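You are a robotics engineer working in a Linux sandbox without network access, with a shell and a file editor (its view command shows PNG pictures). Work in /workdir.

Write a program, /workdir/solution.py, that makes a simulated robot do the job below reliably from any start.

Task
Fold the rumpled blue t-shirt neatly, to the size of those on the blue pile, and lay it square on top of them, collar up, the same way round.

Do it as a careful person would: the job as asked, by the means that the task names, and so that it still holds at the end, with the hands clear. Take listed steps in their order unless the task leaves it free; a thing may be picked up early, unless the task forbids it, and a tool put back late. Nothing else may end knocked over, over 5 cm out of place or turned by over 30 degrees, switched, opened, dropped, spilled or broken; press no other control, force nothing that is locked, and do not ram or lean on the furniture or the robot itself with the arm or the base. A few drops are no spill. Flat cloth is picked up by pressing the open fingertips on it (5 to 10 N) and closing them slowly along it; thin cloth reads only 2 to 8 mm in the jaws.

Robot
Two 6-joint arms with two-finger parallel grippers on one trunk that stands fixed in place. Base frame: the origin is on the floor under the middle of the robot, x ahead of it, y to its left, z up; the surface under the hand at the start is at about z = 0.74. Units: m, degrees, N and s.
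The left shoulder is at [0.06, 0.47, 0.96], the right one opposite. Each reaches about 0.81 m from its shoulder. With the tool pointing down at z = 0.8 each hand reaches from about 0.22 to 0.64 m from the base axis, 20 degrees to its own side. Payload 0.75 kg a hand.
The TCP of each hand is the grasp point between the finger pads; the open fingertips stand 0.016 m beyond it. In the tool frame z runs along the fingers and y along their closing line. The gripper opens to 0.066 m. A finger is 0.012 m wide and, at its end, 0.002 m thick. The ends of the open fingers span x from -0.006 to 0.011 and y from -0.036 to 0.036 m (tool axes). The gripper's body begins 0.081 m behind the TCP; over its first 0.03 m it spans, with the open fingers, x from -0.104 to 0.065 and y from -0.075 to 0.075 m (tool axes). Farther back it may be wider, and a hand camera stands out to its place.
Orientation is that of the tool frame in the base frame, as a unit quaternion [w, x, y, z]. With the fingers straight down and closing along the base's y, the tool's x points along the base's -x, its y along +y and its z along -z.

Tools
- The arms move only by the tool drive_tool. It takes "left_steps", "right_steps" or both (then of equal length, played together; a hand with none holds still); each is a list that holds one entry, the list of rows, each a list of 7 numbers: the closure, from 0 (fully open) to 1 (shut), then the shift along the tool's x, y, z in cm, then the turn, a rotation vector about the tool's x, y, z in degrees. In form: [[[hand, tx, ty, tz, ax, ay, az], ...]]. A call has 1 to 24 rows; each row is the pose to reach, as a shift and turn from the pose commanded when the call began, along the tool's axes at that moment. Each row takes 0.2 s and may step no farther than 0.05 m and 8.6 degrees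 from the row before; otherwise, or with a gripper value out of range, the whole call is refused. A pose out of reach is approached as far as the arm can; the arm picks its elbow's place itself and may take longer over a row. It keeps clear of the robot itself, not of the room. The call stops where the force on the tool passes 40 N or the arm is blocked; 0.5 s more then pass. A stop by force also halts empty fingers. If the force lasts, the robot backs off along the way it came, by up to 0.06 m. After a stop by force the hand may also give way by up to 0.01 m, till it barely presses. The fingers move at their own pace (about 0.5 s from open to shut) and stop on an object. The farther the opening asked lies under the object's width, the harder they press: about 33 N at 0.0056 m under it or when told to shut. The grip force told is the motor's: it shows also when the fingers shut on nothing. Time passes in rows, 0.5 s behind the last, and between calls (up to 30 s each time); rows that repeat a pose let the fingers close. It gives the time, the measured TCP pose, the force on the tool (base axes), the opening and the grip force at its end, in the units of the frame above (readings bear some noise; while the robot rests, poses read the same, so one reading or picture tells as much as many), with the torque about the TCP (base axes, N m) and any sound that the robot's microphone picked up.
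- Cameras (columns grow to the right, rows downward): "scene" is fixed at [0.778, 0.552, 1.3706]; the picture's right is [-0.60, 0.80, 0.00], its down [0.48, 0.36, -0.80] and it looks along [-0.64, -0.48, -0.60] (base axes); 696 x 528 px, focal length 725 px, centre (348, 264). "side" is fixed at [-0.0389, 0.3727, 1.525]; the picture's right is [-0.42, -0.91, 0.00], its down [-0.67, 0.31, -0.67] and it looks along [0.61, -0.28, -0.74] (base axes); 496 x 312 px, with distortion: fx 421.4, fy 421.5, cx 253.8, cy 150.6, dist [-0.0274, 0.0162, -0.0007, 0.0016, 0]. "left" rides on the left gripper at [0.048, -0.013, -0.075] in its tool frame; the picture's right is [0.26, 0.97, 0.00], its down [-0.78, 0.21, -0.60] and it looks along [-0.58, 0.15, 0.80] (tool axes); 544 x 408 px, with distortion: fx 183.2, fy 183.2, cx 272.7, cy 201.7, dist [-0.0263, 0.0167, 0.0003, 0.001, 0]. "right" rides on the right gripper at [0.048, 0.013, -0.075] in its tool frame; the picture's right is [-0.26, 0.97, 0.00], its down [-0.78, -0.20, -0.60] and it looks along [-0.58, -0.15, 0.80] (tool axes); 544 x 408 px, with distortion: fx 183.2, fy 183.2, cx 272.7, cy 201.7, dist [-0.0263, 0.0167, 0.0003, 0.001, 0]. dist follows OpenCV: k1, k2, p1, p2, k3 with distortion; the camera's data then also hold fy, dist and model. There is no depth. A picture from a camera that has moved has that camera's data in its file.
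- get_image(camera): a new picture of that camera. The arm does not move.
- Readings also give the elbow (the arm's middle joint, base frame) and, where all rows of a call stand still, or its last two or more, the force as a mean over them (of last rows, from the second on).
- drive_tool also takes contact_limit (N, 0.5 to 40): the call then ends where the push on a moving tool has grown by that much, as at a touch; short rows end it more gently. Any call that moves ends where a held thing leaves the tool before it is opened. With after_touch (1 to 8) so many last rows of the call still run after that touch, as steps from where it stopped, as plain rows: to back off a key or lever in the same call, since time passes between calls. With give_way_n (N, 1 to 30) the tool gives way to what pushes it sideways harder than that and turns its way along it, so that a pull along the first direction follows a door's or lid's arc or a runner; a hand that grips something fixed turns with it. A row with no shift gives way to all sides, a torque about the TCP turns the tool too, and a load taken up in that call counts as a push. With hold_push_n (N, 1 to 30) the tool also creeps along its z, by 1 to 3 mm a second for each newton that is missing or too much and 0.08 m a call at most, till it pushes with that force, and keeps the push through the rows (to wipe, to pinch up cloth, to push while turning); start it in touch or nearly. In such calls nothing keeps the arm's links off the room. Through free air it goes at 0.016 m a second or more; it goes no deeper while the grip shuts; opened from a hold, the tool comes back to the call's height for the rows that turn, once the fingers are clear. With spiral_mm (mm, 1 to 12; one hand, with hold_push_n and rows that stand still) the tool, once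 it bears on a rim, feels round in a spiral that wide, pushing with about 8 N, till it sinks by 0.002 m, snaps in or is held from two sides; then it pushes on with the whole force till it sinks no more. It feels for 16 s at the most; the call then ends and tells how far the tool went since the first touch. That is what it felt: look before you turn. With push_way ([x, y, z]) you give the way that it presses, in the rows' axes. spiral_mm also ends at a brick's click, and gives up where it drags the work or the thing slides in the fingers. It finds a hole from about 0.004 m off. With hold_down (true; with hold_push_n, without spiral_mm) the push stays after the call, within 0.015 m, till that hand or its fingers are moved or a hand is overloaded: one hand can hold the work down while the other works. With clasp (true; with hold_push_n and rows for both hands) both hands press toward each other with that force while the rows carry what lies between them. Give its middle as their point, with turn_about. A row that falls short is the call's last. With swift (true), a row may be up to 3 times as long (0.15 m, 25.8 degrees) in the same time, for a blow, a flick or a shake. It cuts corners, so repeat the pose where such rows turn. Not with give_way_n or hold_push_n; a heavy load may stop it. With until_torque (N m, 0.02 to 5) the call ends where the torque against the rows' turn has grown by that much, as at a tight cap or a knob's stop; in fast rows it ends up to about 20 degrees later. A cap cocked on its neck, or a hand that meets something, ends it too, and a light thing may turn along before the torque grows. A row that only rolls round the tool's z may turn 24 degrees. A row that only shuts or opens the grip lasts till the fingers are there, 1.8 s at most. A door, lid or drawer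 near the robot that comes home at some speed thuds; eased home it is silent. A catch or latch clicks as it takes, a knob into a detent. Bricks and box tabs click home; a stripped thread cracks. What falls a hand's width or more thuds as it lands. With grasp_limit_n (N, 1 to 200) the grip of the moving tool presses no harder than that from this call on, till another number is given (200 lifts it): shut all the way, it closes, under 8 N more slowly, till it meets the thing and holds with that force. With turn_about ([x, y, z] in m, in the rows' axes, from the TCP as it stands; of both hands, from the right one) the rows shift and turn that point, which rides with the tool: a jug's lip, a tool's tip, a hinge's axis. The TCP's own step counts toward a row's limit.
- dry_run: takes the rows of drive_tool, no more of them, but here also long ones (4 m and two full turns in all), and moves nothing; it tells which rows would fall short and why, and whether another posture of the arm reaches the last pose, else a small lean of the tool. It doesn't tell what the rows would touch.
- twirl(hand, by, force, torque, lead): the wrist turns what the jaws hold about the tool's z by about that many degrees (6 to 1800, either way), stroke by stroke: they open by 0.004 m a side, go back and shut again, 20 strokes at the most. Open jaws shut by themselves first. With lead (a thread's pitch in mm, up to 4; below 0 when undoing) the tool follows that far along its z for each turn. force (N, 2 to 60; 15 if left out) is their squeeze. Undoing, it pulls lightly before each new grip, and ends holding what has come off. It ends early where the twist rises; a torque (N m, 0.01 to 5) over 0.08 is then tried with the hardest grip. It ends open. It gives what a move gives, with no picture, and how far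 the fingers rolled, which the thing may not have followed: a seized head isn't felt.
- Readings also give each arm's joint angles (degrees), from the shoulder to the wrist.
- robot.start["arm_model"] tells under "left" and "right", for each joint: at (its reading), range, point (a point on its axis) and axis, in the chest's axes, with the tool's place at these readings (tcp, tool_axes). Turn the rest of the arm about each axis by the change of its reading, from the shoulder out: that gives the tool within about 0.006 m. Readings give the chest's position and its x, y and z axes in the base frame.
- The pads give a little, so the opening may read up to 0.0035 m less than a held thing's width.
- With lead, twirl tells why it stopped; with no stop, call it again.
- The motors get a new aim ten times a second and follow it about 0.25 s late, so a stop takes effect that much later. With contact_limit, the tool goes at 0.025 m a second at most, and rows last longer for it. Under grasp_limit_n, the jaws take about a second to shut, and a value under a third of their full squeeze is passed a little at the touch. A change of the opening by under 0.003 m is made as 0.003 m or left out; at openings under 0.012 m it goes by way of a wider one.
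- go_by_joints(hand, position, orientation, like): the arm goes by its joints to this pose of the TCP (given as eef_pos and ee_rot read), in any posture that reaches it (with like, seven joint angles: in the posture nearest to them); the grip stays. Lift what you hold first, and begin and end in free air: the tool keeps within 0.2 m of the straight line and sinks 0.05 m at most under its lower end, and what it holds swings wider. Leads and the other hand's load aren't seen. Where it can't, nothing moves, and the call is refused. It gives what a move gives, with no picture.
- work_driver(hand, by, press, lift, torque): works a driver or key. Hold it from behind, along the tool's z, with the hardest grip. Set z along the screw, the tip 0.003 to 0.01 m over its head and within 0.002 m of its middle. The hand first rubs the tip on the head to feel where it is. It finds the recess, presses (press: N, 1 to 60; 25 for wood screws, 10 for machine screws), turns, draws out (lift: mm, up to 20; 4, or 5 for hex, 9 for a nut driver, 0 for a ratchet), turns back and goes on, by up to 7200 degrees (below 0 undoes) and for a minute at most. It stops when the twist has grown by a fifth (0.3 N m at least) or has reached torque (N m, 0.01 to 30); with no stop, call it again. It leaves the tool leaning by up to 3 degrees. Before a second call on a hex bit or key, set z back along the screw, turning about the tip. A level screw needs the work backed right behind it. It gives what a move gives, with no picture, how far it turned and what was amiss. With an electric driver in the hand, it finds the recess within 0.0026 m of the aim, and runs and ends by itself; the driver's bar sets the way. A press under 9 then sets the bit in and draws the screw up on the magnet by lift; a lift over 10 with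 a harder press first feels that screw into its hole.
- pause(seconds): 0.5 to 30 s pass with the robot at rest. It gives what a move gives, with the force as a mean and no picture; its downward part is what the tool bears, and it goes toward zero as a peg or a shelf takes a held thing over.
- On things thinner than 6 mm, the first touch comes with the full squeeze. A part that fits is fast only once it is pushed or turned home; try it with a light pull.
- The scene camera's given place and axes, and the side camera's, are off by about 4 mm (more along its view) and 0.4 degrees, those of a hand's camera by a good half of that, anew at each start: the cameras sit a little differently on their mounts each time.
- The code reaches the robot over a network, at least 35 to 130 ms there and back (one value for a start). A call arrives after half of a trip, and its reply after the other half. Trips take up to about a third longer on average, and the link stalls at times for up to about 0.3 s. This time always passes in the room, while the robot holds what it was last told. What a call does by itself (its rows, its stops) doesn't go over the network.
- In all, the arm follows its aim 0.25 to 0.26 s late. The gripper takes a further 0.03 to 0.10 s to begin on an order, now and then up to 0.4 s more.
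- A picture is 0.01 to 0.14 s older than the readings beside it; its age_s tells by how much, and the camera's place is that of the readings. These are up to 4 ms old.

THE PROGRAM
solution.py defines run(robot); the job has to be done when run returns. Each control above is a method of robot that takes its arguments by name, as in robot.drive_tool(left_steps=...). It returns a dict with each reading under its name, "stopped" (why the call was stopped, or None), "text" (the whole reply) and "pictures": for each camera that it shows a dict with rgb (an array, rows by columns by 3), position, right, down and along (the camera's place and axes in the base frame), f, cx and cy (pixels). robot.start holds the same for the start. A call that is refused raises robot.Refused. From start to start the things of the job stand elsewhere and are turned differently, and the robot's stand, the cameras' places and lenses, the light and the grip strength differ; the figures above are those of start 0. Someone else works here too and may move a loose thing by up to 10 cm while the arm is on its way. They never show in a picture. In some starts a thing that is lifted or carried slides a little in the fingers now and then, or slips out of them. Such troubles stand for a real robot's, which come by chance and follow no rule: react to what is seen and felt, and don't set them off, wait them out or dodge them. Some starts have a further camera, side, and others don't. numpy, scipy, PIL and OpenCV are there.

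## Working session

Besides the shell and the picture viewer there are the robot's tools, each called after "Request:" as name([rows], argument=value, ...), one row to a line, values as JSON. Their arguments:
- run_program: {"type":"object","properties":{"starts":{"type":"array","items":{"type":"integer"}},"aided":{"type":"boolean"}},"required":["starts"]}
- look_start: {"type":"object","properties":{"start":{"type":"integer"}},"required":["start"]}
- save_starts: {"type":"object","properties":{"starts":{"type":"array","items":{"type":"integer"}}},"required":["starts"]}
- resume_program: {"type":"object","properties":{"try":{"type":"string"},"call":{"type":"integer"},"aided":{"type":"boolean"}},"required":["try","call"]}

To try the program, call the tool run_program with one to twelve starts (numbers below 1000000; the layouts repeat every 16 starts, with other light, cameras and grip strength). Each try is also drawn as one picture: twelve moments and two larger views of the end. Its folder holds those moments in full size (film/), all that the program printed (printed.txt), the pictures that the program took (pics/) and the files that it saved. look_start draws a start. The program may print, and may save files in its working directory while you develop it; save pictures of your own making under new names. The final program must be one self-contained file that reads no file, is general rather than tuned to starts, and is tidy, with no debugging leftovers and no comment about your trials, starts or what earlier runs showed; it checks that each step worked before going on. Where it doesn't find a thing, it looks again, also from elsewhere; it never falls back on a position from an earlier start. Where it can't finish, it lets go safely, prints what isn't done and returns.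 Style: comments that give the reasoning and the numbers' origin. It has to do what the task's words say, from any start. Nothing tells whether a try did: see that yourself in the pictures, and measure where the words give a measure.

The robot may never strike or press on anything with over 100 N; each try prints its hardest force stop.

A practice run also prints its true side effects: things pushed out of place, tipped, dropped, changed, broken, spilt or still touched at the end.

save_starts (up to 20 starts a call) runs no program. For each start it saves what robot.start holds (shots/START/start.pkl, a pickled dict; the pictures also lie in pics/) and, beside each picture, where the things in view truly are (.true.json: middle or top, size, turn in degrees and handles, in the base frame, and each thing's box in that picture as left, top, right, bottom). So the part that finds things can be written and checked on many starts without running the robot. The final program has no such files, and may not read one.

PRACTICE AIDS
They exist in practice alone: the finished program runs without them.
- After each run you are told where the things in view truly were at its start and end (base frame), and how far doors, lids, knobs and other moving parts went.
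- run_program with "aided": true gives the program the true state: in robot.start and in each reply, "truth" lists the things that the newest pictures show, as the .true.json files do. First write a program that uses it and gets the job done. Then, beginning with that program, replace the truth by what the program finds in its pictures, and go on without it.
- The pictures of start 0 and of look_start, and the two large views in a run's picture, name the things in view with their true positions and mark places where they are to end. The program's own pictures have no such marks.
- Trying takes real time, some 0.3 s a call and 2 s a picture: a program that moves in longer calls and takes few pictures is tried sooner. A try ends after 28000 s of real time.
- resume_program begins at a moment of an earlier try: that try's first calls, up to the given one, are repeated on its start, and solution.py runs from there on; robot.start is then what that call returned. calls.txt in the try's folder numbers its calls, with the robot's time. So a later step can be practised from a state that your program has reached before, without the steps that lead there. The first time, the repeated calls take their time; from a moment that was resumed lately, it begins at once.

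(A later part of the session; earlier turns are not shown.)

Request:
run_program(starts=[0,2,3,4,5,6,7,8,9,11,14,15], aided=true)

```text
start 0: the program ran to its end; ended at 245 s after 149 calls; force stops 0; side effects: ws pile was pushed out of place; picture: runs/012_start0/film.png
truly, at the start (base frame, m): blue t-shirt middle [0.421, 0.17, 0.758], its own corners (two of the hem, then the upper outer ends) [[0.475, 0.498, 0.742], [0.5, 0.479, 0.742], [0.412, -0.069, 0.741], [0.47, -0.061, 0.761]], the middle of its top edge [0.34, 0.13, 0.741], 31% lying open; folded blue t-shirt middle [0.462, -0.291, 0.769], turned -89.0 degrees; folded blue t-shirt middle [0.48, -0.298, 0.749], turned -91.0 degrees
truly, at the end (base frame, m): blue t-shirt middle [0.436, -0.352, 0.81], its own corners (two of the hem, then the upper outer ends) [[0.469, -0.421, 0.787], [0.443, -0.384, 0.807], [0.431, -0.332, 0.81], [0.454, -0.409, 0.781]], the middle of its top edge [0.477, -0.359, 0.854], 14% lying open; folded blue t-shirt middle [0.445, -0.301, 0.769], turned -154.0 degrees

start 2: the program ran to its end; ended at 215 s after 137 calls; force stops 1, the hardest at 45 N; side effects: ws pile was pushed out of place; picture: runs/012_start2/film.png
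truly, at the start (base frame, m): blue t-shirt middle [0.435, 0.129, 0.758], its own corners (two of the hem, then the upper outer ends) [[0.487, 0.457, 0.742], [0.513, 0.439, 0.742], [0.427, -0.11, 0.741], [0.485, -0.102, 0.761]], the middle of its top edge [0.354, 0.089, 0.741], 31% lying open; folded blue t-shirt middle [0.462, -0.291, 0.769], turned -89.0 degrees; folded blue t-shirt middle [0.48, -0.298, 0.749], turned -91.0 degrees
truly, at the end (base frame, m): blue t-shirt middle [0.407, -0.304, 0.802], its own corners (two of the hem, then the upper outer ends) [[0.452, -0.052, 0.753], [0.416, -0.213, 0.784], [0.448, -0.398, 0.803], [0.441, -0.379, 0.782]], the middle of its top edge [0.509, -0.317, 0.802], 19% lying open; folded blue t-shirt middle [0.45, -0.289, 0.769], turned -158.0 degrees

start 3: the program ran to its end; ended at 280 s after 161 calls; force stops 0; side effects: ws pile was pushed out of place; picture: runs/012_start3/film.png
truly, at the start (base frame, m): blue t-shirt middle [0.518, 0.148, 0.758], its own corners (two of the hem, then the upper outer ends) [[0.508, 0.48, 0.742], [0.536, 0.467, 0.742], [0.555, -0.088, 0.741], [0.61, -0.07, 0.761]], the middle of its top edge [0.446, 0.094, 0.741], 31% lying open; folded blue t-shirt middle [0.462, -0.291, 0.769], turned -89.0 degrees
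truly, at the end (base frame, m): blue t-shirt middle [0.425, -0.25, 0.796], its own corners (two of the hem, then the upper outer ends) [[0.366, -0.278, 0.781], [0.401, -0.147, 0.789], [0.49, -0.305, 0.783], [0.44, -0.379, 0.781]], the middle of its top edge [0.499, -0.341, 0.794], 24% lying open

start 4: the program ran to its end; ended at 197 s after 132 calls; force stops 0; side effects: ws pile was pushed out of place; picture: runs/012_start4/film.png
truly, at the start (base frame, m): blue t-shirt middle [0.484, 0.123, 0.758], its own corners (two of the hem, then the upper outer ends) [[0.448, 0.454, 0.742], [0.477, 0.442, 0.742], [0.54, -0.109, 0.741], [0.593, -0.087, 0.761]], the middle of its top edge [0.417, 0.063, 0.741], 31% lying open; folded blue t-shirt middle [0.462, -0.341, 0.769], turned -89.0 degrees; folded blue t-shirt middle [0.48, -0.348, 0.749], turned -91.0 degrees
truly, at the end (base frame, m): blue t-shirt middle [0.464, -0.303, 0.807], its own corners (two of the hem, then the upper outer ends) [[0.525, -0.374, 0.792], [0.433, -0.294, 0.796], [0.456, -0.3, 0.802], [0.503, -0.276, 0.78]], the middle of its top edge [0.567, -0.352, 0.828], 17% lying open; folded blue t-shirt middle [0.462, -0.292, 0.769], turned -156.0 degrees

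start 5: the program ran to its end; ended at 72 s after 42 calls; force stops 0; side effects: none; picture: runs/012_start5/film.png
truly, at the start (base frame, m): blue t-shirt middle [0.469, 0.175, 0.758], its own corners (two of the hem, then the upper outer ends) [[0.458, 0.507, 0.742], [0.487, 0.494, 0.742], [0.507, -0.061, 0.741], [0.562, -0.042, 0.761]], the middle of its top edge [0.397, 0.121, 0.741], 31% lying open; folded blue t-shirt middle [0.462, -0.341, 0.769], turned -89.0 degrees; folded blue t-shirt middle [0.48, -0.348, 0.749], turned -91.0 degrees
truly, at the end (base frame, m): blue t-shirt middle [0.433, 0.18, 0.75], its own corners (two of the hem, then the upper outer ends) [[0.541, 0.388, 0.743], [0.53, -0.073, 0.741], [0.557, -0.121, 0.76], [0.497, 0.496, 0.747]], the middle of its top edge [0.429, 0.209, 0.754], 43% lying open

start 6: the program ran to its end; ended at 217 s after 129 calls; force stops 0; side effects: ws pile was pushed out of place; picture: runs/012_start6/film.png
truly, at the start (base frame, m): blue t-shirt middle [0.425, 0.115, 0.758], its own corners (two of the hem, then the upper outer ends) [[0.472, 0.444, 0.742], [0.498, 0.426, 0.742], [0.421, -0.124, 0.741], [0.478, -0.115, 0.761]], the middle of its top edge [0.345, 0.074, 0.741], 31% lying open; folded blue t-shirt middle [0.462, -0.341, 0.769], turned -89.0 degrees; folded blue t-shirt middle [0.48, -0.348, 0.749], turned -91.0 degrees
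truly, at the end (base frame, m): blue t-shirt middle [0.421, -0.21, 0.793], its own corners (two of the hem, then the upper outer ends) [[0.402, -0.224, 0.781], [0.42, -0.095, 0.771], [0.432, -0.318, 0.788], [0.4, -0.288, 0.78]], the middle of its top edge [0.456, -0.316, 0.794], 26% lying open

start 7: the program ran to its end; ended at 238 s after 158 calls; force stops 0; side effects: ws pile was pushed out of place; picture: runs/012_start7/film.png
truly, at the start (base frame, m): blue t-shirt middle [0.508, 0.148, 0.758], its own corners (two of the hem, then the upper outer ends) [[0.533, 0.48, 0.742], [0.559, 0.463, 0.742], [0.52, -0.09, 0.741], [0.577, -0.078, 0.761]], the middle of its top edge [0.431, 0.101, 0.741], 31% lying open; folded blue t-shirt middle [0.462, -0.291, 0.769], turned -89.0 degrees; folded blue t-shirt middle [0.48, -0.298, 0.749], turned -91.0 degrees
truly, at the end (base frame, m): blue t-shirt middle [0.44, -0.302, 0.807], its own corners (two of the hem, then the upper outer ends) [[0.524, -0.332, 0.78], [0.389, -0.308, 0.82], [0.453, -0.339, 0.8], [0.458, -0.327, 0.78]], the middle of its top edge [0.442, -0.292, 0.848], 15% lying open; folded blue t-shirt middle [0.442, -0.305, 0.769], turned -154.0 degrees

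start 8: the program ran to its end; ended at 283 s after 167 calls; force stops 0; side effects: ws pile was pushed out of place; picture: runs/012_start8/film.png
truly, at the start (base frame, m): blue t-shirt middle [0.431, 0.142, 0.758], its own corners (two of the hem, then the upper outer ends) [[0.456, 0.474, 0.742], [0.483, 0.457, 0.742], [0.443, -0.096, 0.741], [0.5, -0.084, 0.761]], the middle of its top edge [0.354, 0.096, 0.741], 31% lying open; folded blue t-shirt middle [0.462, -0.341, 0.769], turned -89.0 degrees; folded blue t-shirt middle [0.48, -0.348, 0.749], turned -91.0 degrees
truly, at the end (base frame, m): blue t-shirt middle [0.377, -0.157, 0.798], its own corners (two of the hem, then the upper outer ends) [[0.366, -0.197, 0.781], [0.32, -0.186, 0.778], [0.343, -0.226, 0.794], [0.332, -0.162, 0.741]], the middle of its top edge [0.448, -0.17, 0.799], 13% lying open

start 9: the program ran to its end; ended at 69 s after 42 calls; force stops 0; side effects: none; picture: runs/012_start9/film.png
truly, at the start (base frame, m): blue t-shirt middle [0.49, 0.09, 0.758], its own corners (two of the hem, then the upper outer ends) [[0.564, 0.414, 0.742], [0.588, 0.394, 0.742], [0.467, -0.148, 0.741], [0.524, -0.144, 0.761]], the middle of its top edge [0.407, 0.055, 0.741], 31% lying open; folded blue t-shirt middle [0.462, -0.341, 0.769], turned -89.0 degrees
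truly, at the end (base frame, m): blue t-shirt middle [0.434, 0.18, 0.75], its own corners (two of the hem, then the upper outer ends) [[0.549, 0.39, 0.744], [0.544, -0.073, 0.742], [0.561, -0.115, 0.748], [0.478, 0.464, 0.741]], the middle of its top edge [0.467, 0.209, 0.75], 45% lying open

start 11: the program ran to its end; ended at 74 s after 45 calls; force stops 0; side effects: none; picture: runs/012_start11/film.png
truly, at the start (base frame, m): blue t-shirt middle [0.498, 0.093, 0.758], its own corners (two of the hem, then the upper outer ends) [[0.537, 0.423, 0.742], [0.563, 0.406, 0.742], [0.5, -0.146, 0.741], [0.557, -0.136, 0.761]], the middle of its top edge [0.419, 0.05, 0.741], 31% lying open; folded blue t-shirt middle [0.462, -0.341, 0.769], turned -89.0 degrees
truly, at the end (base frame, m): blue t-shirt middle [0.433, 0.191, 0.75], its own corners (two of the hem, then the upper outer ends) [[0.543, 0.427, 0.749], [0.533, -0.039, 0.744], [0.557, -0.105, 0.754], [0.536, 0.438, 0.741]], the middle of its top edge [0.402, 0.198, 0.76], 43% lying open

start 14: the program ran to its end; ended at 248 s after 150 calls; force stops 0; side effects: ws pile was pushed out of place; picture: runs/012_start14/film.png
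truly, at the start (base frame, m): blue t-shirt middle [0.515, 0.119, 0.758], its own corners (two of the hem, then the upper outer ends) [[0.574, 0.446, 0.742], [0.599, 0.427, 0.742], [0.502, -0.119, 0.741], [0.56, -0.113, 0.761]], the middle of its top edge [0.434, 0.081, 0.741], 31% lying open; folded blue t-shirt middle [0.512, -0.341, 0.769], turned -89.0 degrees; folded blue t-shirt middle [0.53, -0.348, 0.749], turned -91.0 degrees
truly, at the end (base frame, m): blue t-shirt middle [0.466, -0.29, 0.81], its own corners (two of the hem, then the upper outer ends) [[0.52, -0.386, 0.781], [0.467, -0.299, 0.825], [0.477, -0.284, 0.815], [0.443, -0.36, 0.78]], the middle of its top edge [0.496, -0.307, 0.848], 15% lying open; folded blue t-shirt middle [0.474, -0.295, 0.769], turned -155.0 degrees

start 15: the program ran to its end; ended at 218 s after 138 calls; force stops 0; side effects: ws pile was pushed out of place; picture: runs/012_start15/film.png
truly, at the start (base frame, m): blue t-shirt middle [0.491, 0.186, 0.758], its own corners (two of the hem, then the upper outer ends) [[0.477, 0.518, 0.742], [0.505, 0.505, 0.742], [0.531, -0.049, 0.741], [0.586, -0.031, 0.761]], the middle of its top edge [0.42, 0.131, 0.741], 31% lying open; folded blue t-shirt middle [0.462, -0.291, 0.769], turned -89.0 degrees; folded blue t-shirt middle [0.48, -0.298, 0.749], turned -91.0 degrees
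truly, at the end (base frame, m): blue t-shirt middle [0.432, -0.204, 0.795], its own corners (two of the hem, then the upper outer ends) [[0.357, -0.21, 0.788], [0.466, -0.058, 0.758], [0.441, -0.285, 0.784], [0.409, -0.242, 0.78]], the middle of its top edge [0.52, -0.358, 0.793], 27% lying open; folded blue t-shirt middle [0.454, -0.3, 0.769], turned -158.0 degrees
```

```bash
cd /workdir; for s in 0 2 3 4 5 6 7 8 9 11 14 15; do echo "== $s"; grep -E "^(layout|TRIAL|stretched|shoulder|pack|half)" runs/012_start$s/dbg.txt | cut -c1-200; done
```

```text
== 0
layout 0 {'along': 0.32, 'uL': 0.25, 'stretch': 0, 'lead': 0.03, 'path': 0, 'end': -0.125, 'foot': 0.012, 'foot_yaw': 0, 'psi': -68, 'left_trials': [(6, 0.05, 2, 0.02), (22, 0.05, 8, 0.02), (6, 0.066,
shoulder [0.30989445 0.00406952] -1.7623910236605127 u 0.25
half: fold 0.2781816508006164 hem 0.5481816508006164 upper 0.295 yc 0.16309100951963018
pack 2.5448043798131086 [ 0.29601774 -0.05039921] [0.27507541 0.42080335] 0.2859843523310603
TRIAL left (6, 0.05, 2, 0.02) moved 0.006 w 0.0036 z 0.0055 F 8.7
TRIAL left (22, 0.05, 8, 0.02) moved 0.013 w 0.0074 z 0.0048 F 25.3
TRIAL left (6, 0.066, 8, 0.04) moved 0.014 w 0.0078 z 0.0051 F 11.5
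TRIAL right (12, 0.05, 8, 0.02) moved 0.004 w 0.0048 z 0.0168 F 15.8
TRIAL right (3, 0.05, 8, 0.02) moved 0.011 w 0.0032 z 0.0162 F 8.2
== 2
layout 2 {'along': 0.32, 'uL': 0.25, 'stretch': 2, 'lead': 0.03, 'path': 0, 'end': -0.125, 'foot': 0.028, 'foot_yaw': 0, 'psi': -68, 'left_trials': [(12, 0.05, 8, 0.02), (3, 0.05, 8, 0.02), (12, 0.035
shoulder [0.31302286 0.02011712] -2.121096396661442 u 0.25
stretched 0.02970523705514644 span 0.5227820530411392
half: fold 0.2774084150772149 hem 0.5474084150772148 upper 0.295 yc 0.16355495095367106
pack 2.2583815729173566 [ 0.28699792 -0.07609022] [0.26731755 0.42294773] 0.28776786118677034
TRIAL left (12, 0.05, 8, 0.02) moved 0.008 w 0.0043 z 0.0055 F 14.8
TRIAL left (3, 0.05, 8, 0.02) moved 0.005 w 0.0058 z 0.0058 F 6.5
TRIAL left (12, 0.035, 8, 0.008) moved 0.008 w 0.0043 z 0.0056 F 15.6
TRIAL right (22, 0.05, 8, 0.02) moved 0.021 w 0.0234 z 0.0109 F 22.5
== 3
layout 3 {'along': 0.22, 'uL': 0.22, 'stretch': 0, 'lead': 0.03, 'path': 0, 'end': -0.125, 'foot': 0.008, 'foot_yaw': 90, 'psi': -68, 'left_trials': [(22, 0.05, 8, 0.02), (6, 0.066, 8, 0.04), (6, 0.05
shoulder [ 0.336 -0.022] 0.0 u 0.22
half: fold 0.27554952477479605 hem 0.545549524774796 upper 0.295 yc 0.16467028513512239
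pack 0.716159945470419 [ 0.27245212 -0.06266935] [0.26624777 0.4336781 ] 0.2961581135511113
TRIAL left (22, 0.05, 8, 0.02) moved 0.013 w 0.0081 z 0.005 F 24.9
TRIAL left (6, 0.066, 8, 0.04) moved 0.002 w 0.0052 z 0.0057 F 9.6
TRIAL left (6, 0.05, 8, 0.008) moved 0.004 w 0.0074 z 0.0057 F 9.9
TRIAL right (3, 0.05, 8, 0.02) moved 0.005 w 0.0067 z 0.0076 F 7.8
TRIAL right (12, 0.035, 8, 0.008) moved 0.003 w 0.0063 z 0.0095 F 16.2
TRIAL right (6, 0.05, 2, 0.02) moved 0.001 w 0.007 z 0.0077 F 10.7
== 4
layout 4 {'along': 0.32, 'uL': 0.22, 'stretch': 2, 'lead': 0.045, 'path': 0, 'end': -0.125, 'foot': 0.012, 'foot_yaw': 0, 'psi': -68, 'left_trials': [(3, 0.05, 8, 0.02), (12, 0.035, 8, 0.008), (6, 0.0
shoulder [ 0.34349607 -0.00404542] -1.9636575340519442 u 0.22
stretched 0.029517369830074136 span 0.49424062458613965
half: fold 0.2743882925416189 hem 0.5443882925416189 upper 0.295 yc 0.16536702447502868
pack 0.2938219346507124 [ 0.27189117 -0.08027748] [0.26931656 0.42177085] 0.28801416157438536
TRIAL left (3, 0.05, 8, 0.02) moved 0.009 w 0.0035 z 0.0049 F 8.0
TRIAL left (12, 0.035, 8, 0.008) moved 0.017 w 0.0033 z 0.003 F 15.6
TRIAL left (6, 0.05, 2, 0.02) moved 0.006 w 0.0075 z 0.0051 F 11.0
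TRIAL right (6, 0.066, 8, 0.04) moved 0.015 w 0.0073 z 0.0034 F 10.2
== 5
layout 5 {'along': 0.32, 'uL': 0.25, 'stretch': 0, 'lead': 0.045, 'path': 0, 'end': -0.125, 'foot': 0.028, 'foot_yaw': 0, 'psi': -68, 'left_trials': [(6, 0.066, 8, 0.04), (6, 0.05, 8, 0.008), (12, 0.0
shoulder [0.29781446 0.01601623] -2.3695080642552884 u 0.25
half: fold 0.27557476679863957 hem 0.5455747667986396 upper 0.295 yc 0.16465513992081623
pack 2.1203697876423447e-14 [ 0.278 -0.066] [0.278 0.43 ] 0.2620000000000003
== 6
layout 6 {'along': 0.22, 'uL': 0.25, 'stretch': 2, 'lead': 0.045, 'path': 0, 'end': -0.125, 'foot': 0.008, 'foot_yaw': 90, 'psi': -68, 'left_trials': [(12, 0.035, 8, 0.008), (6, 0.05, 2, 0.02), (22, 0
shoulder [ 0.31690215 -0.01998229] -0.864776282290936 u 0.25
stretched 0.029291103544530628 span 0.5211993608169514
half: fold 0.2745858542025428 hem 0.5445858542025427 upper 0.295 yc 0.16524848747847434
pack 2.6174133632644536 [ 0.28532389 -0.05958519] [0.26363795 0.41479488] 0.28127767549324095
TRIAL left (12, 0.035, 8, 0.008) moved 0.009 w 0.0032 z 0.0061 F 15.4
TRIAL left (6, 0.05, 2, 0.02) moved 0.006 w 0.0036 z 0.0071 F 7.4
TRIAL left (22, 0.05, 8, 0.02) moved 0.015 w 0.0067 z 0.0056 F 25.9
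TRIAL right (6, 0.05, 8, 0.008) moved 0.014 w 0.0053 z 0.0161 F 10.5
== 7
layout 7 {'along': 0.32, 'uL': 0.22, 'stretch': 0, 'lead': 0.03, 'path': 1, 'end': -0.125, 'foot': 0.012, 'foot_yaw': 0, 'psi': -68, 'left_trials': [(6, 0.05, 8, 0.008), (12, 0.05, 8, 0.02), (3, 0.05,
shoulder [0.31789233 0.0100431 ] -4.730938623779238 u 0.22
half: fold 0.2788285560610565 hem 0.5488285560610565 upper 0.295 yc 0.16270286636336612
pack 3.468229258917161 [ 0.29739799 -0.04106679] [0.26870631 0.43234584] 0.28868242823782114
TRIAL left (6, 0.05, 8, 0.008) moved 0.009 w 0.0062 z 0.0055 F 10.1
TRIAL left (12, 0.05, 8, 0.02) moved 0.008 w 0.0062 z 0.0061 F 2.6
TRIAL left (3, 0.05, 8, 0.02) moved 0.002 w 0.005 z 0.0053 F 8.0
TRIAL right (6, 0.05, 2, 0.02) moved 0.0 w 0.0504 z 0.0193 F 4.4
TRIAL right (22, 0.05, 8, 0.02) moved 0.004 w 0.0502 z 0.0168 F 19.8
TRIAL right (6, 0.066, 8, 0.04) moved 0.014 w 0.008 z 0.0184 F 10.5
== 8
layout 8 {'along': 0.32, 'uL': 0.22, 'stretch': 2, 'lead': 0.03, 'path': 1, 'end': -0.125, 'foot': 0.028, 'foot_yaw': 0, 'psi': -68, 'left_trials': [(6, 0.05, 2, 0.02), (22, 0.05, 8, 0.02), (6, 0.066,
shoulder [0.3007687  0.00176798] -5.8726282810668 u 0.22
stretched 0.030070761598769646 span 0.4924262243201302
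half: fold 0.275212753167661 hem 0.545212753167661 upper 0.295 yc 0.16487234809940343
pack -0.6944602875497559 [ 0.2821859  -0.04166286] [0.28800764 0.43863021] 0.289506005849565
TRIAL left (6, 0.05, 2, 0.02) moved 0.009 w 0.0059 z 0.0034 F 9.8
TRIAL left (22, 0.05, 8, 0.02) moved 0.008 w 0.0034 z 0.0025 F 24.5
TRIAL left (6, 0.066, 8, 0.04) moved 0.003 w 0.0079 z 0.0058 F 8.8
TRIAL right (12, 0.05, 8, 0.02) moved 0.0 w 0.05 z 0.02 F 5.4
TRIAL right (3, 0.05, 8, 0.02) moved 0.0 w 0.0443 z 0.0179 F 3.9
TRIAL right (12, 0.035, 8, 0.008) moved 0.0 w 0.0353 z 0.0282 F 5.6
== 9
layout 9 {'along': 0.22, 'uL': 0.25, 'stretch': 0, 'lead': 0.03, 'path': 1, 'end': -0.125, 'foot': 0.008, 'foot_yaw': 90, 'psi': -68, 'left_trials': [(12, 0.05, 8, 0.02), (3, 0.05, 8, 0.02), (12, 0.03
shoulder [ 0.32483507 -0.0020427 ] 0.7902365024291875 u 0.25
half: fold 0.27606861396738425 hem 0.5460686139673842 upper 0.295 yc 0.16435883161956946
pack 0.8333343902814206 [ 0.28020047 -0.07278254] [0.27300935 0.42160741] 0.27916319752109237
== 11
layout 11 {'along': 0.32, 'uL': 0.25, 'stretch': 2, 'lead': 0.045, 'path': 1, 'end': -0.125, 'foot': 0.012, 'foot_yaw': 0, 'psi': -68, 'left_trials': [(22, 0.05, 8, 0.02), (6, 0.066, 8, 0.04), (6, 0.0
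shoulder [0.27303836 0.03553205] -15.945395900922838 u 0.21
stretched 0.02849461646530338 span 0.4849914004176916
half: fold 0.279083363093645 hem 0.549083363093645 upper 0.295 yc 0.16254998214381303
pack 1.9749340108819893 [ 0.28985867 -0.04890143] [0.27337648 0.42908195] 0.2746298761671982
== 14
layout 14 {'along': 0.32, 'uL': 0.22, 'stretch': 0, 'lead': 0.045, 'path': 1, 'end': -0.125, 'foot': 0.028, 'foot_yaw': 0, 'psi': -68, 'left_trials': [(3, 0.05, 8, 0.02), (12, 0.035, 8, 0.008), (6, 0.
shoulder [ 3.53455410e-01 -3.67714281e-05] -0.6193897032181166 u 0.22
half: fold 0.3010789606851636 hem 0.5710789606851635 upper 0.295 yc 0.13735262358890185
pack 1.9091524329963974 [ 0.30482353 -0.08170588] [0.28893674 0.39489789] 0.2876069293983683
TRIAL left (3, 0.05, 8, 0.02) moved 0.006 w 0.0046 z 0.0058 F 1.1
TRIAL left (12, 0.035, 8, 0.008) moved 0.009 w 0.0049 z 0.005 F 13.6
TRIAL left (6, 0.05, 2, 0.02) moved 0.006 w 0.0081 z 0.005 F 9.2
TRIAL right (6, 0.066, 8, 0.04) moved 0.01 w 0.007 z 0.0093 F 10.7
== 15
layout 15 {'along': 0.22, 'uL': 0.22, 'stretch': 2, 'lead': 0.045, 'path': 1, 'end': -0.125, 'foot': 0.008, 'foot_yaw': 90, 'psi': -68, 'left_trials': [(6, 0.066, 8, 0.04), (6, 0.05, 8, 0.008), (12, 0
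shoulder [ 0.34286348 -0.02401947] -1.527525442212927 u 0.22
stretched 0.028462395115053885 span 0.4982709325349258
half: fold 0.2770343262090621 hem 0.5470343262090621 upper 0.295 yc 0.16377940427456275
pack 1.273030020056724 [ 0.28547458 -0.05685612] [0.27494743 0.4168655 ] 0.28651815239789713
TRIAL left (6, 0.066, 8, 0.04) moved 0.007 w 0.008 z 0.0059 F 1.9
TRIAL left (6, 0.05, 8, 0.008) moved 0.008 w 0.0042 z 0.0056 F 10.3
TRIAL left (12, 0.05, 8, 0.02) moved 0.003 w 0.0049 z 0.0049 F 15.2
TRIAL right (12, 0.035, 8, 0.008) moved 0.014 w 0.0175 z 0.0148 F 12.4
```

```bash
cd /workdir; cat dev/mos.py dev/ev.py dev/seq.py; cat dev/lib3.py
```

```text
exec(open('/workdir/dev/ev.py').read().split("if __name__")[0])
# mos.py run lookindex[,..] cols scale x0 x1 y0 y1 z
run=sys.argv[1]; ks=[int(k) for k in sys.argv[2].split(',')]; cols=int(sys.argv[3]); sc=float(sys.argv[4]); x0,x1,y0,y1,z=map(float,sys.argv[5:10]); ims=[]
ds=sorted([d for r in run.split(',') for d in glob.glob(f'/workdir/runs/{r}*')],key=lambda d:(d.split('/')[-1][:3],int(''.join(c for c in d.split('start')[-1].split('_')[0] if c.isdigit()))))
if os.environ.get('S'): ds=[d for d in ds if d.split('start')[-1] in os.environ['S'].split(',')]
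GRID_X=np.arange(x0,x1,CELL/sc); GRID_Y=np.arange(y0,y1,CELL/sc); CELL=CELL/sc
for d in ds:
    L=looks(d); table={}; calibrate(views_of(L[0]),table)
    for k in ks:
        if k>=len(L): continue
        V=views_of(L[k]); calibrate(V,table); im=show(mosaic(V,z,'rgb')*1.1)
        for t in (L[k][1][2].get('truth',[]) if len(L[k])>1 else []):
            for q in t.get('own_corners',[])+([t['neck']] if 'neck' in t else []): cv2.circle(im,px(q),2,(255,0,0),-1)
        cv2.putText(im,d.split('/')[-1].replace('_start',' s')+f' L{k}',(3,16),0,0.5,(255,0,0),1); ims.append(im)
sheet(ims,cols,os.environ.get('O','/workdir/dev/v.png'))
import sys,glob,pickle,os,json,time
exec(open('/workdir/dev/see.py').read())
sys.path.insert(0,'/workdir/dev')
from geo import load
np.set_printoptions(precision=3,suppress=True,linewidth=200)
def looks(d):
    """groups of hand views taken at look poses"""
    lg=pickle.load(open(d+'/log.pkl','rb')); fs={c:sorted(glob.glob(f'{d}/pics/*_{c}.png'))[1:] for c in('left','right','side','scene')}
    out=[]; prev=None; cur=None
    for e in lg:
        if e[1].startswith('pic'):
            c=e[1][4:]; f=fs[c].pop(0)
            if cur is not None: cur.append((c,f,dict(prev,**e[2])))
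        elif e[1].startswith('look'):
            if cur is None: cur=[]; out.append(cur)
        else: cur=None
        if 'left_eef_pos' in e[2]: prev=e[2]
    return out
def views_of(g,fixed=False): return [View(load(f),r[c+'_eef_pos'] if c in('left','right') else None) for c,f,r in g if fixed or c in('left','right')]
def show(m): return np.clip(m,0,255).astype(np.uint8)[::-1,::-1].copy()
def px(p): return (int(round((GRID_Y[-1]-p[1])/CELL)),int(round((GRID_X[-1]-p[0])/CELL)))
def sheet(ims,cols,f='/workdir/dev/v.png'):
    ims=list(ims)
    while len(ims)%cols: ims.append(np.zeros_like(ims[0]))
    cv2.imwrite(f,np.vstack([np.hstack(ims[i:i+cols]) for i in range(0,len(ims),cols)])[:,:,::-1])
if __name__=='__main__':
  ims=[]
  for s in (0,2,3,4,5,6,7,8,9,11,14,15):
    L=looks(f'/workdir/runs/005_start{s}'); table={}
    for k,g in enumerate(L):
        t0=time.time(); V=views_of(g); calibrate(V,table)
        if k==0: print(s,{k:round(float(v),3) for k,v in sorted(table.items())},round(time.time()-t0,1))
        print('    ',[np.round(v.error,1).tolist() for v in V],[[(str(a)+'+-'[b<0],n,float(r)) for (a,b),(n,r) in v.edges.items()] for v in V] if k==0 else '')
        if k==min(1,len(L)-1):
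            im=show(mosaic(V,0.745,'rgb'))
            for t in g[0][2]['truth']:
                for q in t.get('own_corners',[])+([t['neck']] if 'neck' in t else []): cv2.circle(im,px(q),2,(255,0,0),-1)
            ims.append(im[30:420,40:680])
  sheet(ims,3)
import sys,glob,cv2,numpy as np,os
# seq.py run starts width cams from to  (call-number range)
run=sys.argv[1]; w=int(sys.argv[3]); cams=sys.argv[4].split(','); lo,hi=int(sys.argv[5]),int(sys.argv[6]); rows=[]
for s in sys.argv[2].split(','):
    d=glob.glob(f'/workdir/runs/{run}*start{s}')[0]; ims=[]
    for f in sorted(glob.glob(d+'/pics/*.png')):
        n,c=os.path.basename(f)[:-4].split('_')[:2]
        if c in cams and lo<=int(n)<=hi:
            h=w*3//4; a=cv2.imread(f); k=min(w/a.shape[1],h/a.shape[0]); a=cv2.resize(a,None,fx=k,fy=k,interpolation=cv2.INTER_AREA if k<1 else cv2.INTER_CUBIC)
            im=np.zeros((h,w,3),np.uint8); im[:a.shape[0],:a.shape[1]]=a[:h,:w]; cv2.putText(im,f's{s} {n} {c}',(3,16),0,0.5,(0,0,255),1); ims.append(im)
    rows.append(ims)
cols=int(os.environ.get('C',max(map(len,rows))))
out=[]
for r in rows:
    while len(r)%cols or not r: r.append(np.zeros((w*3//4,w,3),np.uint8))
    out+=[np.hstack(r[i:i+cols]) for i in range(0,len(r),cols)]
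cv2.imwrite(os.environ.get('O','/workdir/dev/v.png'),np.vstack(out))
import numpy as np, cv2, time, json, pickle
from scipy.spatial.transform import Rotation as Rot
_F=None
def say(*a):
    open('dbg.txt','a').write(' '.join(map(str,a))+'\n')
SH={'left':np.array([0.06,0.47,0.96]),'right':np.array([0.06,-0.47,0.96])}
DOWN=np.array([[-1,0,0],[0,1,0],[0,0,-1.]])
ZT=0.74
def q2R(q): return Rot.from_quat([q[1],q[2],q[3],q[0]]).as_matrix()
def R2q(R):
    q=Rot.from_matrix(R).as_quat(); return [float(q[3]),float(q[0]),float(q[1]),float(q[2])]
def rv(v): return Rot.from_rotvec(np.radians(v)).as_matrix()
def logR(R): return np.degrees(Rot.from_matrix(R).as_rotvec())
def ori(yaw=0,lean=0,toward=None):
    t=np.radians(yaw if toward is None else toward)
    return rv(lean*np.array([np.sin(t),-np.cos(t),0]))@rv([0,0,yaw])@DOWN
def azim(h,p): return float(np.degrees(np.arctan2(p[1]-SH[h][1],p[0]-SH[h][0])))
def slack(h,tip,R):
    """>0 reachable; in degrees-ish"""
    d=np.array(tip)-0.216*R[:,2]-SH[h]; r=np.hypot(d[0],d[1]); D=np.linalg.norm(d)
    if D>0.6: return (0.6-D)*500
    a=np.arccos((0.306**2+D*D-0.09)/(2*0.306*D)); up=np.arctan2(r,d[2])-a
    e=0.306*np.array([np.sin(up)*d[0]/r,np.sin(up)*d[1]/r,np.cos(up)]); f=(d-e)/0.3
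    pitch=np.degrees(np.arccos(np.clip(f@R[:,2],-1,1)))
    return min((0.6-D)*500,81.3-np.degrees(up),126-pitch)
def auto(h,tip,yaw,flat=False,lo=0,need=6):
    best=None; az=azim(h,tip)
    tw=az if not flat else (yaw if np.cos(np.radians(az-yaw))>0 else yaw+180)
    for l in np.arange(lo,48 if flat else 110,1.):
        R=ori(yaw,l,tw); s=slack(h,tip,R)
        if s>=need: return R
        if best is None or s>best[0]: best=(s,R)
    if best[0]<0: say('   !! reach',h,np.round(tip,3),round(best[0],1))
    return best[1]
def fit(h,tip,R,need=5):
    t=np.radians(azim(h,tip)); ax=np.array([np.sin(t),-np.cos(t),0])
    c=[rv(l*ax)@R for l in range(0,110)]; sl=[min(need,slack(h,tip,x)) for x in c]
    return c[int(np.argmax(sl))]
class Bot:
    def __init__(s,robot):
        s.r=robot; s.last=robot.start; s.log=[]; s.grip={h:(0. if s.last[h+'_gripper_width']>0.06 else 1. if s.last[h+'_grasp_force']>10 else 1-s.last[h+'_gripper_width']/0.066) for h in SH}
        s.cmd={h:s.pose(h) for h in SH}; s.t0=time.time(); s.n=0; s.yaw={h:0. for h in SH}; s.truth=None; s.see(s.last)
    def see(s,rep):
        for t in rep.get('truth',[]):
            if t['name']=='blue t-shirt': s.truth=t
    def pose(s,h):
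        R=q2R(s.last[h+'_ee_rot']); return np.array(s.last[h+'_eef_pos'],float)+0.016*R[:,2],R
    def note(s,name,rep,v=True):
        s.n+=1
        if 'left_eef_pos' in rep: s.last=rep
        s.log.append((s.n,name,{k:v for k,v in rep.items() if k!='pictures'},{h:(s.cmd[h][0].copy(),s.cmd[h][1].copy()) for h in SH}))
        pickle.dump(s.log,open('log.pkl','wb'))
        if v:
            o=f"[{s.n} {name} t={rep.get('t')} real={time.time()-s.t0:.0f}] {(rep.get('stopped') or '')[:70]}"
            for h in SH:
                p,R=s.pose(h)
                o+=f"\n    {h[0]} {p.round(3)} off {((p-s.cmd[h][0])*1000).round(0)} F{np.round(s.last[h+'_contact_force'])} w{s.last[h+'_gripper_width']} "+' '.join(v[:80] for k,v in rep.items() if k.startswith(h+' hand'))
            say(o)
        return rep
    def joints(s,h,p,R,**k):
        rep=s.r.go_by_joints(hand=h,position=[float(x) for x in np.array(p)-0.016*R[:,2]],orientation=R2q(R),**k); s.cmd[h]=(np.array(p,float),R)
        return s.note('joints',rep)
    def rows(s,paths,name='rows',again=True,**k):
        n=max(len(v) for v in paths.values())
        for i in range(0,n,24):
            a={}
            for h,v in paths.items():
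                p0,R0=s.cmd[h]; seg=v[i:i+24]
                w=min(seg,key=lambda r:slack(h,r[0],r[1]))
                if slack(h,w[0],w[1])<1.5: say('   !! slack',name,h,np.round(w[0],3),round(slack(h,w[0],w[1]),1))
                a[h+'_steps']=[[[float(np.clip(g,0,1)),*map(float,R0.T@(np.array(p)-0.016*R[:,2]-p0+0.016*R0[:,2])*100),*map(float,logR(R0.T@R))] for p,R,g in seg]]
                s.cmd[h]=(np.array(seg[-1][0],float),seg[-1][1]); s.grip[h]=seg[-1][2]
            rep=s.note(name,s.r.drive_tool(**a,**k))
            if rep['stopped'] or any(k.startswith(h+' hand') for k in rep for h in SH):
                for h in paths: s.cmd[h]=s.pose(h)
                if rep['stopped']: break
                if again and 'hold_push_n' not in k:
                    say('   again'); last={h:v[min(i+23,len(v)-1)] for h,v in paths.items()}
                    s.rows(s.plan(last),name+'*',again=False)
                if any(np.linalg.norm(s.cmd[h][0]-v[min(i+23,len(v)-1)][0])>1e-6 for h,v in paths.items()): break
        return rep
    def plan(s,tg,step=0.04,turn=8,n=1,cur=None):
        """tg: hand -> list of (tip,R or yaw,grip); None keeps"""
        tg={h:(v if isinstance(v,list) else [v]) for h,v in tg.items()}
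        cur=cur or {h:(*s.cmd[h],s.grip[h]) for h in tg}; paths={h:[] for h in tg}
        for i in range(len(next(iter(tg.values())))):
            nx={}
            for h in tg:
                w=tg[h][i]; p=cur[h][0] if w[0] is None else np.array(w[0],float)
                R=(cur[h][1] if w[0] is None else fit(h,p,cur[h][1])) if len(w)<2 or w[1] is None else auto(h,p,w[1]) if np.isscalar(w[1]) else w[1]
                nx[h]=(p,R,w[2] if len(w)>2 else cur[h][2])
            st=step[i] if isinstance(step,list) else step; nn=n[i] if isinstance(n,list) else n
            m=max([nn]+[int(np.ceil(max(np.linalg.norm(nx[h][0]-cur[h][0])/st,np.linalg.norm(logR(cur[h][1].T@nx[h][1]))/turn))) for h in tg])
            for h in tg:
                d=logR(cur[h][1].T@nx[h][1])
                for j in range(1,m+1):
                    u=j/m; paths[h].append((cur[h][0]+(nx[h][0]-cur[h][0])*u,cur[h][1]@rv(d*u),cur[h][2]+(nx[h][2]-cur[h][2])*u))
            cur=nx
        return paths
    def move(s,step=0.045,turn=8,name='move',n=1,kw={},**tg):
        return s.rows(s.plan(tg,step,turn,n),name,**kw)
    def pic(s,*cams):
        out=[]
        for c in cams:
            try: rep=s.r.get_image(camera=c)
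            except s.r.Refused: continue
            s.note('pic '+c,rep,False); out.append(rep['pictures'][c]); s.see(rep)
        t=s.truth
        if t: say('   pic',s.n,cams,t['own_corners'],t['neck'],t['lies_open'],t['top_z'],{k:v for k,v in t.items() if k not in('name','centre','corners','top_z','own_corners','lies_open','neck','box')})
        return out
    def pinch(s,z=ZT,force=6,hover=0.05,slow=2,**tg):
        """tg: hand=(xy,yaw or R,gap)"""
        R={h:auto(h,[*v[0][:2],z-0.015],v[1],True,need=3) if np.isscalar(v[1]) else v[1] for h,v in tg.items()}
        P={h:np.array([*v[0][:2],z]) for h,v in tg.items()}; G={h:1-v[2]/0.066 for h,v in tg.items()}
        say('   pinch',{h:(P[h].round(3).tolist(),round(np.degrees(np.arccos(min(1,-R[h][2,2]))))) for h in tg})
        s.move(name='over',step=[0.045,0.025],**{h:[(P[h]+[0,0,hover+0.04],R[h],G[h]),(P[h]+[0,0,hover-0.01],R[h],G[h])] for h in tg})
        e={h:np.clip(s.pose(h)[0]-s.cmd[h][0],-0.03,0.03) for h in tg}
        s.move(name='down',step=0.02,**{h:[(P[h]-e[h]+[0,0,0.006],R[h],G[h])] for h in tg})
        s.pic(*tg)
        way=np.mean([R[h].T@[0,0,-1] for h in tg],0); way/=np.linalg.norm(way)
        s.move(name='shut',n=[5+int(force>8)*4,slow],kw=dict(hold_push_n=force,push_way=[float(x) for x in way]),**{h:[(None,None,G[h]),(None,None,1)] for h in tg})
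        for h in tg:
            s.cmd[h]=(np.array([*s.cmd[h][0][:2],s.pose(h)[0][2]-0.014]),R[h])
        if s.last['stopped']:
            s.move(name='shut2',**{h:(None,None,1) for h in tg})
    def look(s,fixed=False,k=(0,1),hands=('left','right')):
        out=[]
        for n,i in enumerate(k):
            w={h:[(q[0],ori(q[1],q[2],q[3]),1)] for h,q in zip(('left','right'),LOOKS[i])}
            if n==0:
                for h in w:
                    p=np.array([*s.cmd[h][0][:2],max(s.cmd[h][0][2],0.88)])
                    w[h].insert(0,(p,None,s.grip[h]))
            s.move(name='look',**w)
            if n==0:
                for h in SH: s.cmd[h]=(s.pose(h)[0]+[0,0,0.008],s.cmd[h][1])
            out+=[View(p,s.last[h+'_eef_pos']) for h,p in zip(hands,s.pic(*hands))]
        if fixed: s.pic('side','scene')
        return out
LOOKS=[(([0.36,0.33,1.13],-15,0,0),([0.36,-0.14,1.10],15,5,50)),(([0.45,0.30,1.20],-15,20,0),([0.45,-0.14,1.18],15,24,25))]
def frame0(t):
    a,b=np.array([0.5,0.479]),np.array([0.412,-0.069]); A,B=np.array(t['own_corners'][1][:2]),np.array(t['own_corners'][2][:2])
    ang=np.arctan2(*(B-A)[::-1])-np.arctan2(*(b-a)[::-1]); M=np.array([[np.cos(ang),-np.sin(ang)],[np.sin(ang),np.cos(ang)]])
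    return (lambda p:A+M@(np.array(p)-a)),np.degrees(ang)
LAY={(0.421,0.17):0,(0.511,0.127):1,(0.435,0.129):2,(0.518,0.148):3,(0.484,0.123):4,(0.469,0.175):5,(0.425,0.115):6,(0.508,0.148):7,(0.431,0.142):8,(0.49,0.09):9,(0.526,0.106):10,(0.498,0.093):11,(0.527,0.095):12,(0.513,0.12):13,(0.515,0.119):14,(0.491,0.186):15}
def layout(t): return LAY[min(LAY,key=lambda k:np.hypot(k[0]-t['centre'][0],k[1]-t['centre'][1]))]
```

```bash
cd /workdir; python dev/mos.py 012 2 4 1.4 0.22 0.72 -0.2 0.58 0.746; ls runs/012_start2/pics | tr '\n' ' '
```

```text
000_left.json 000_left.png 000_right.json 000_right.png 000_scene.json 000_scene.png 000_side.json 000_side.png 002_left.json 002_left.png 003_right.json 003_right.png 005_left.json 005_left.png 006_right.json 006_right.png 010_left.json 010_left.png 011_right.json 011_right.png 021_left.json 021_left.png 023_left.json 023_left.png 024_scene.json 024_scene.png 027_left.json 027_left.png 032_scene.json 032_scene.png 034_scene.json 034_scene.png 037_scene.json 037_scene.png 039_scene.json 039_scene.png 040_left.json 040_left.png 041_right.json 041_right.png 043_scene.json 043_scene.png 048_left.json 048_left.png 049_right.json 049_right.png 051_left.json 051_left.png 052_right.json 052_right.png 059_right.json 059_right.png 061_right.json 061_right.png 068_right.json 068_right.png 070_right.json 070_right.png 077_right.json 077_right.png 079_right.json 079_right.png 086_right.json 086_right.png 088_right.json 088_right.png 091_left.json 091_left.png 094_left.json 094_left.png 096_left.json 096_left.png 099_left.json 099_left.png 102_left.json 102_left.png 104_left.json 104_left.png 107_left.json 107_left.png 110_left.json 110_left.png 112_left.json 112_left.png 116_right.json 116_right.png 119_right.json 119_right.png 123_left.json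 123_left.png 127_scene.json 127_scene.png 128_left.json 128_left.png 129_right.json 129_right.png 131_scene.json 131_scene.png 132_side.json 132_side.png 135_scene.json 135_scene.png 136_side.json 136_side.png 137_left.json 137_left.png 138_right.json 138_right.png 140_scene.json 140_scene.png 141_side.json 141_side.png 142_left.json 142_left.png 143_right.json 143_right.png 145_left.json 145_left.png 146_right.json 146_right.png 147_side.json 147_side.png 152_left.json 152_left.png 153_right.json 153_right.png 155_left.json 155_left.png 156_right.json 156_right.png 157_side.json 157_side.png 158_scene.json 158_scene.png 
```

View /workdir/dev/v.png

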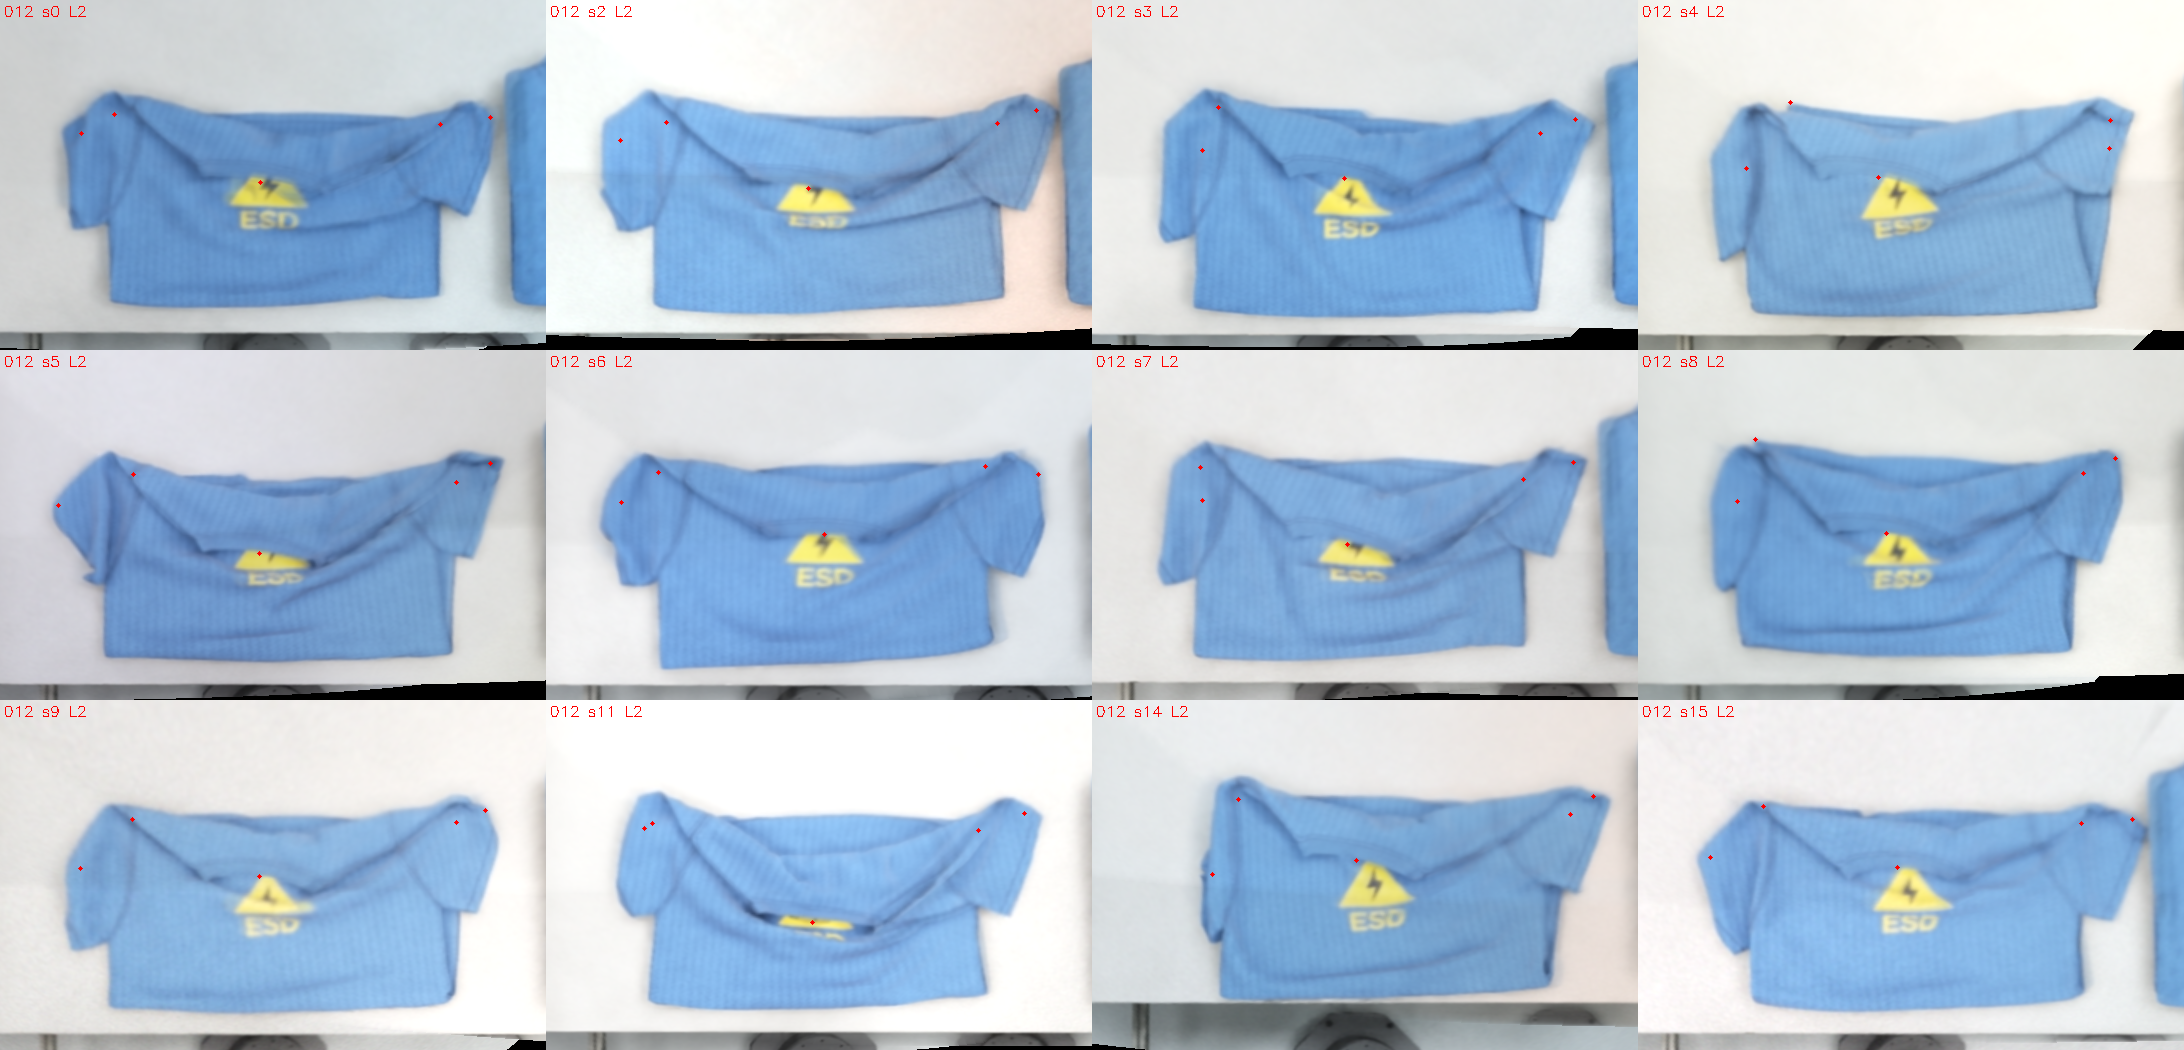

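```bash
cd /workdir; C=7 python dev/seq.py 012 2,6,15 310 scene,side 120 200; O=dev/v2.png C=6 python dev/seq.py 012 2,6 360 scene 20 45
```

```text
(no output)
```

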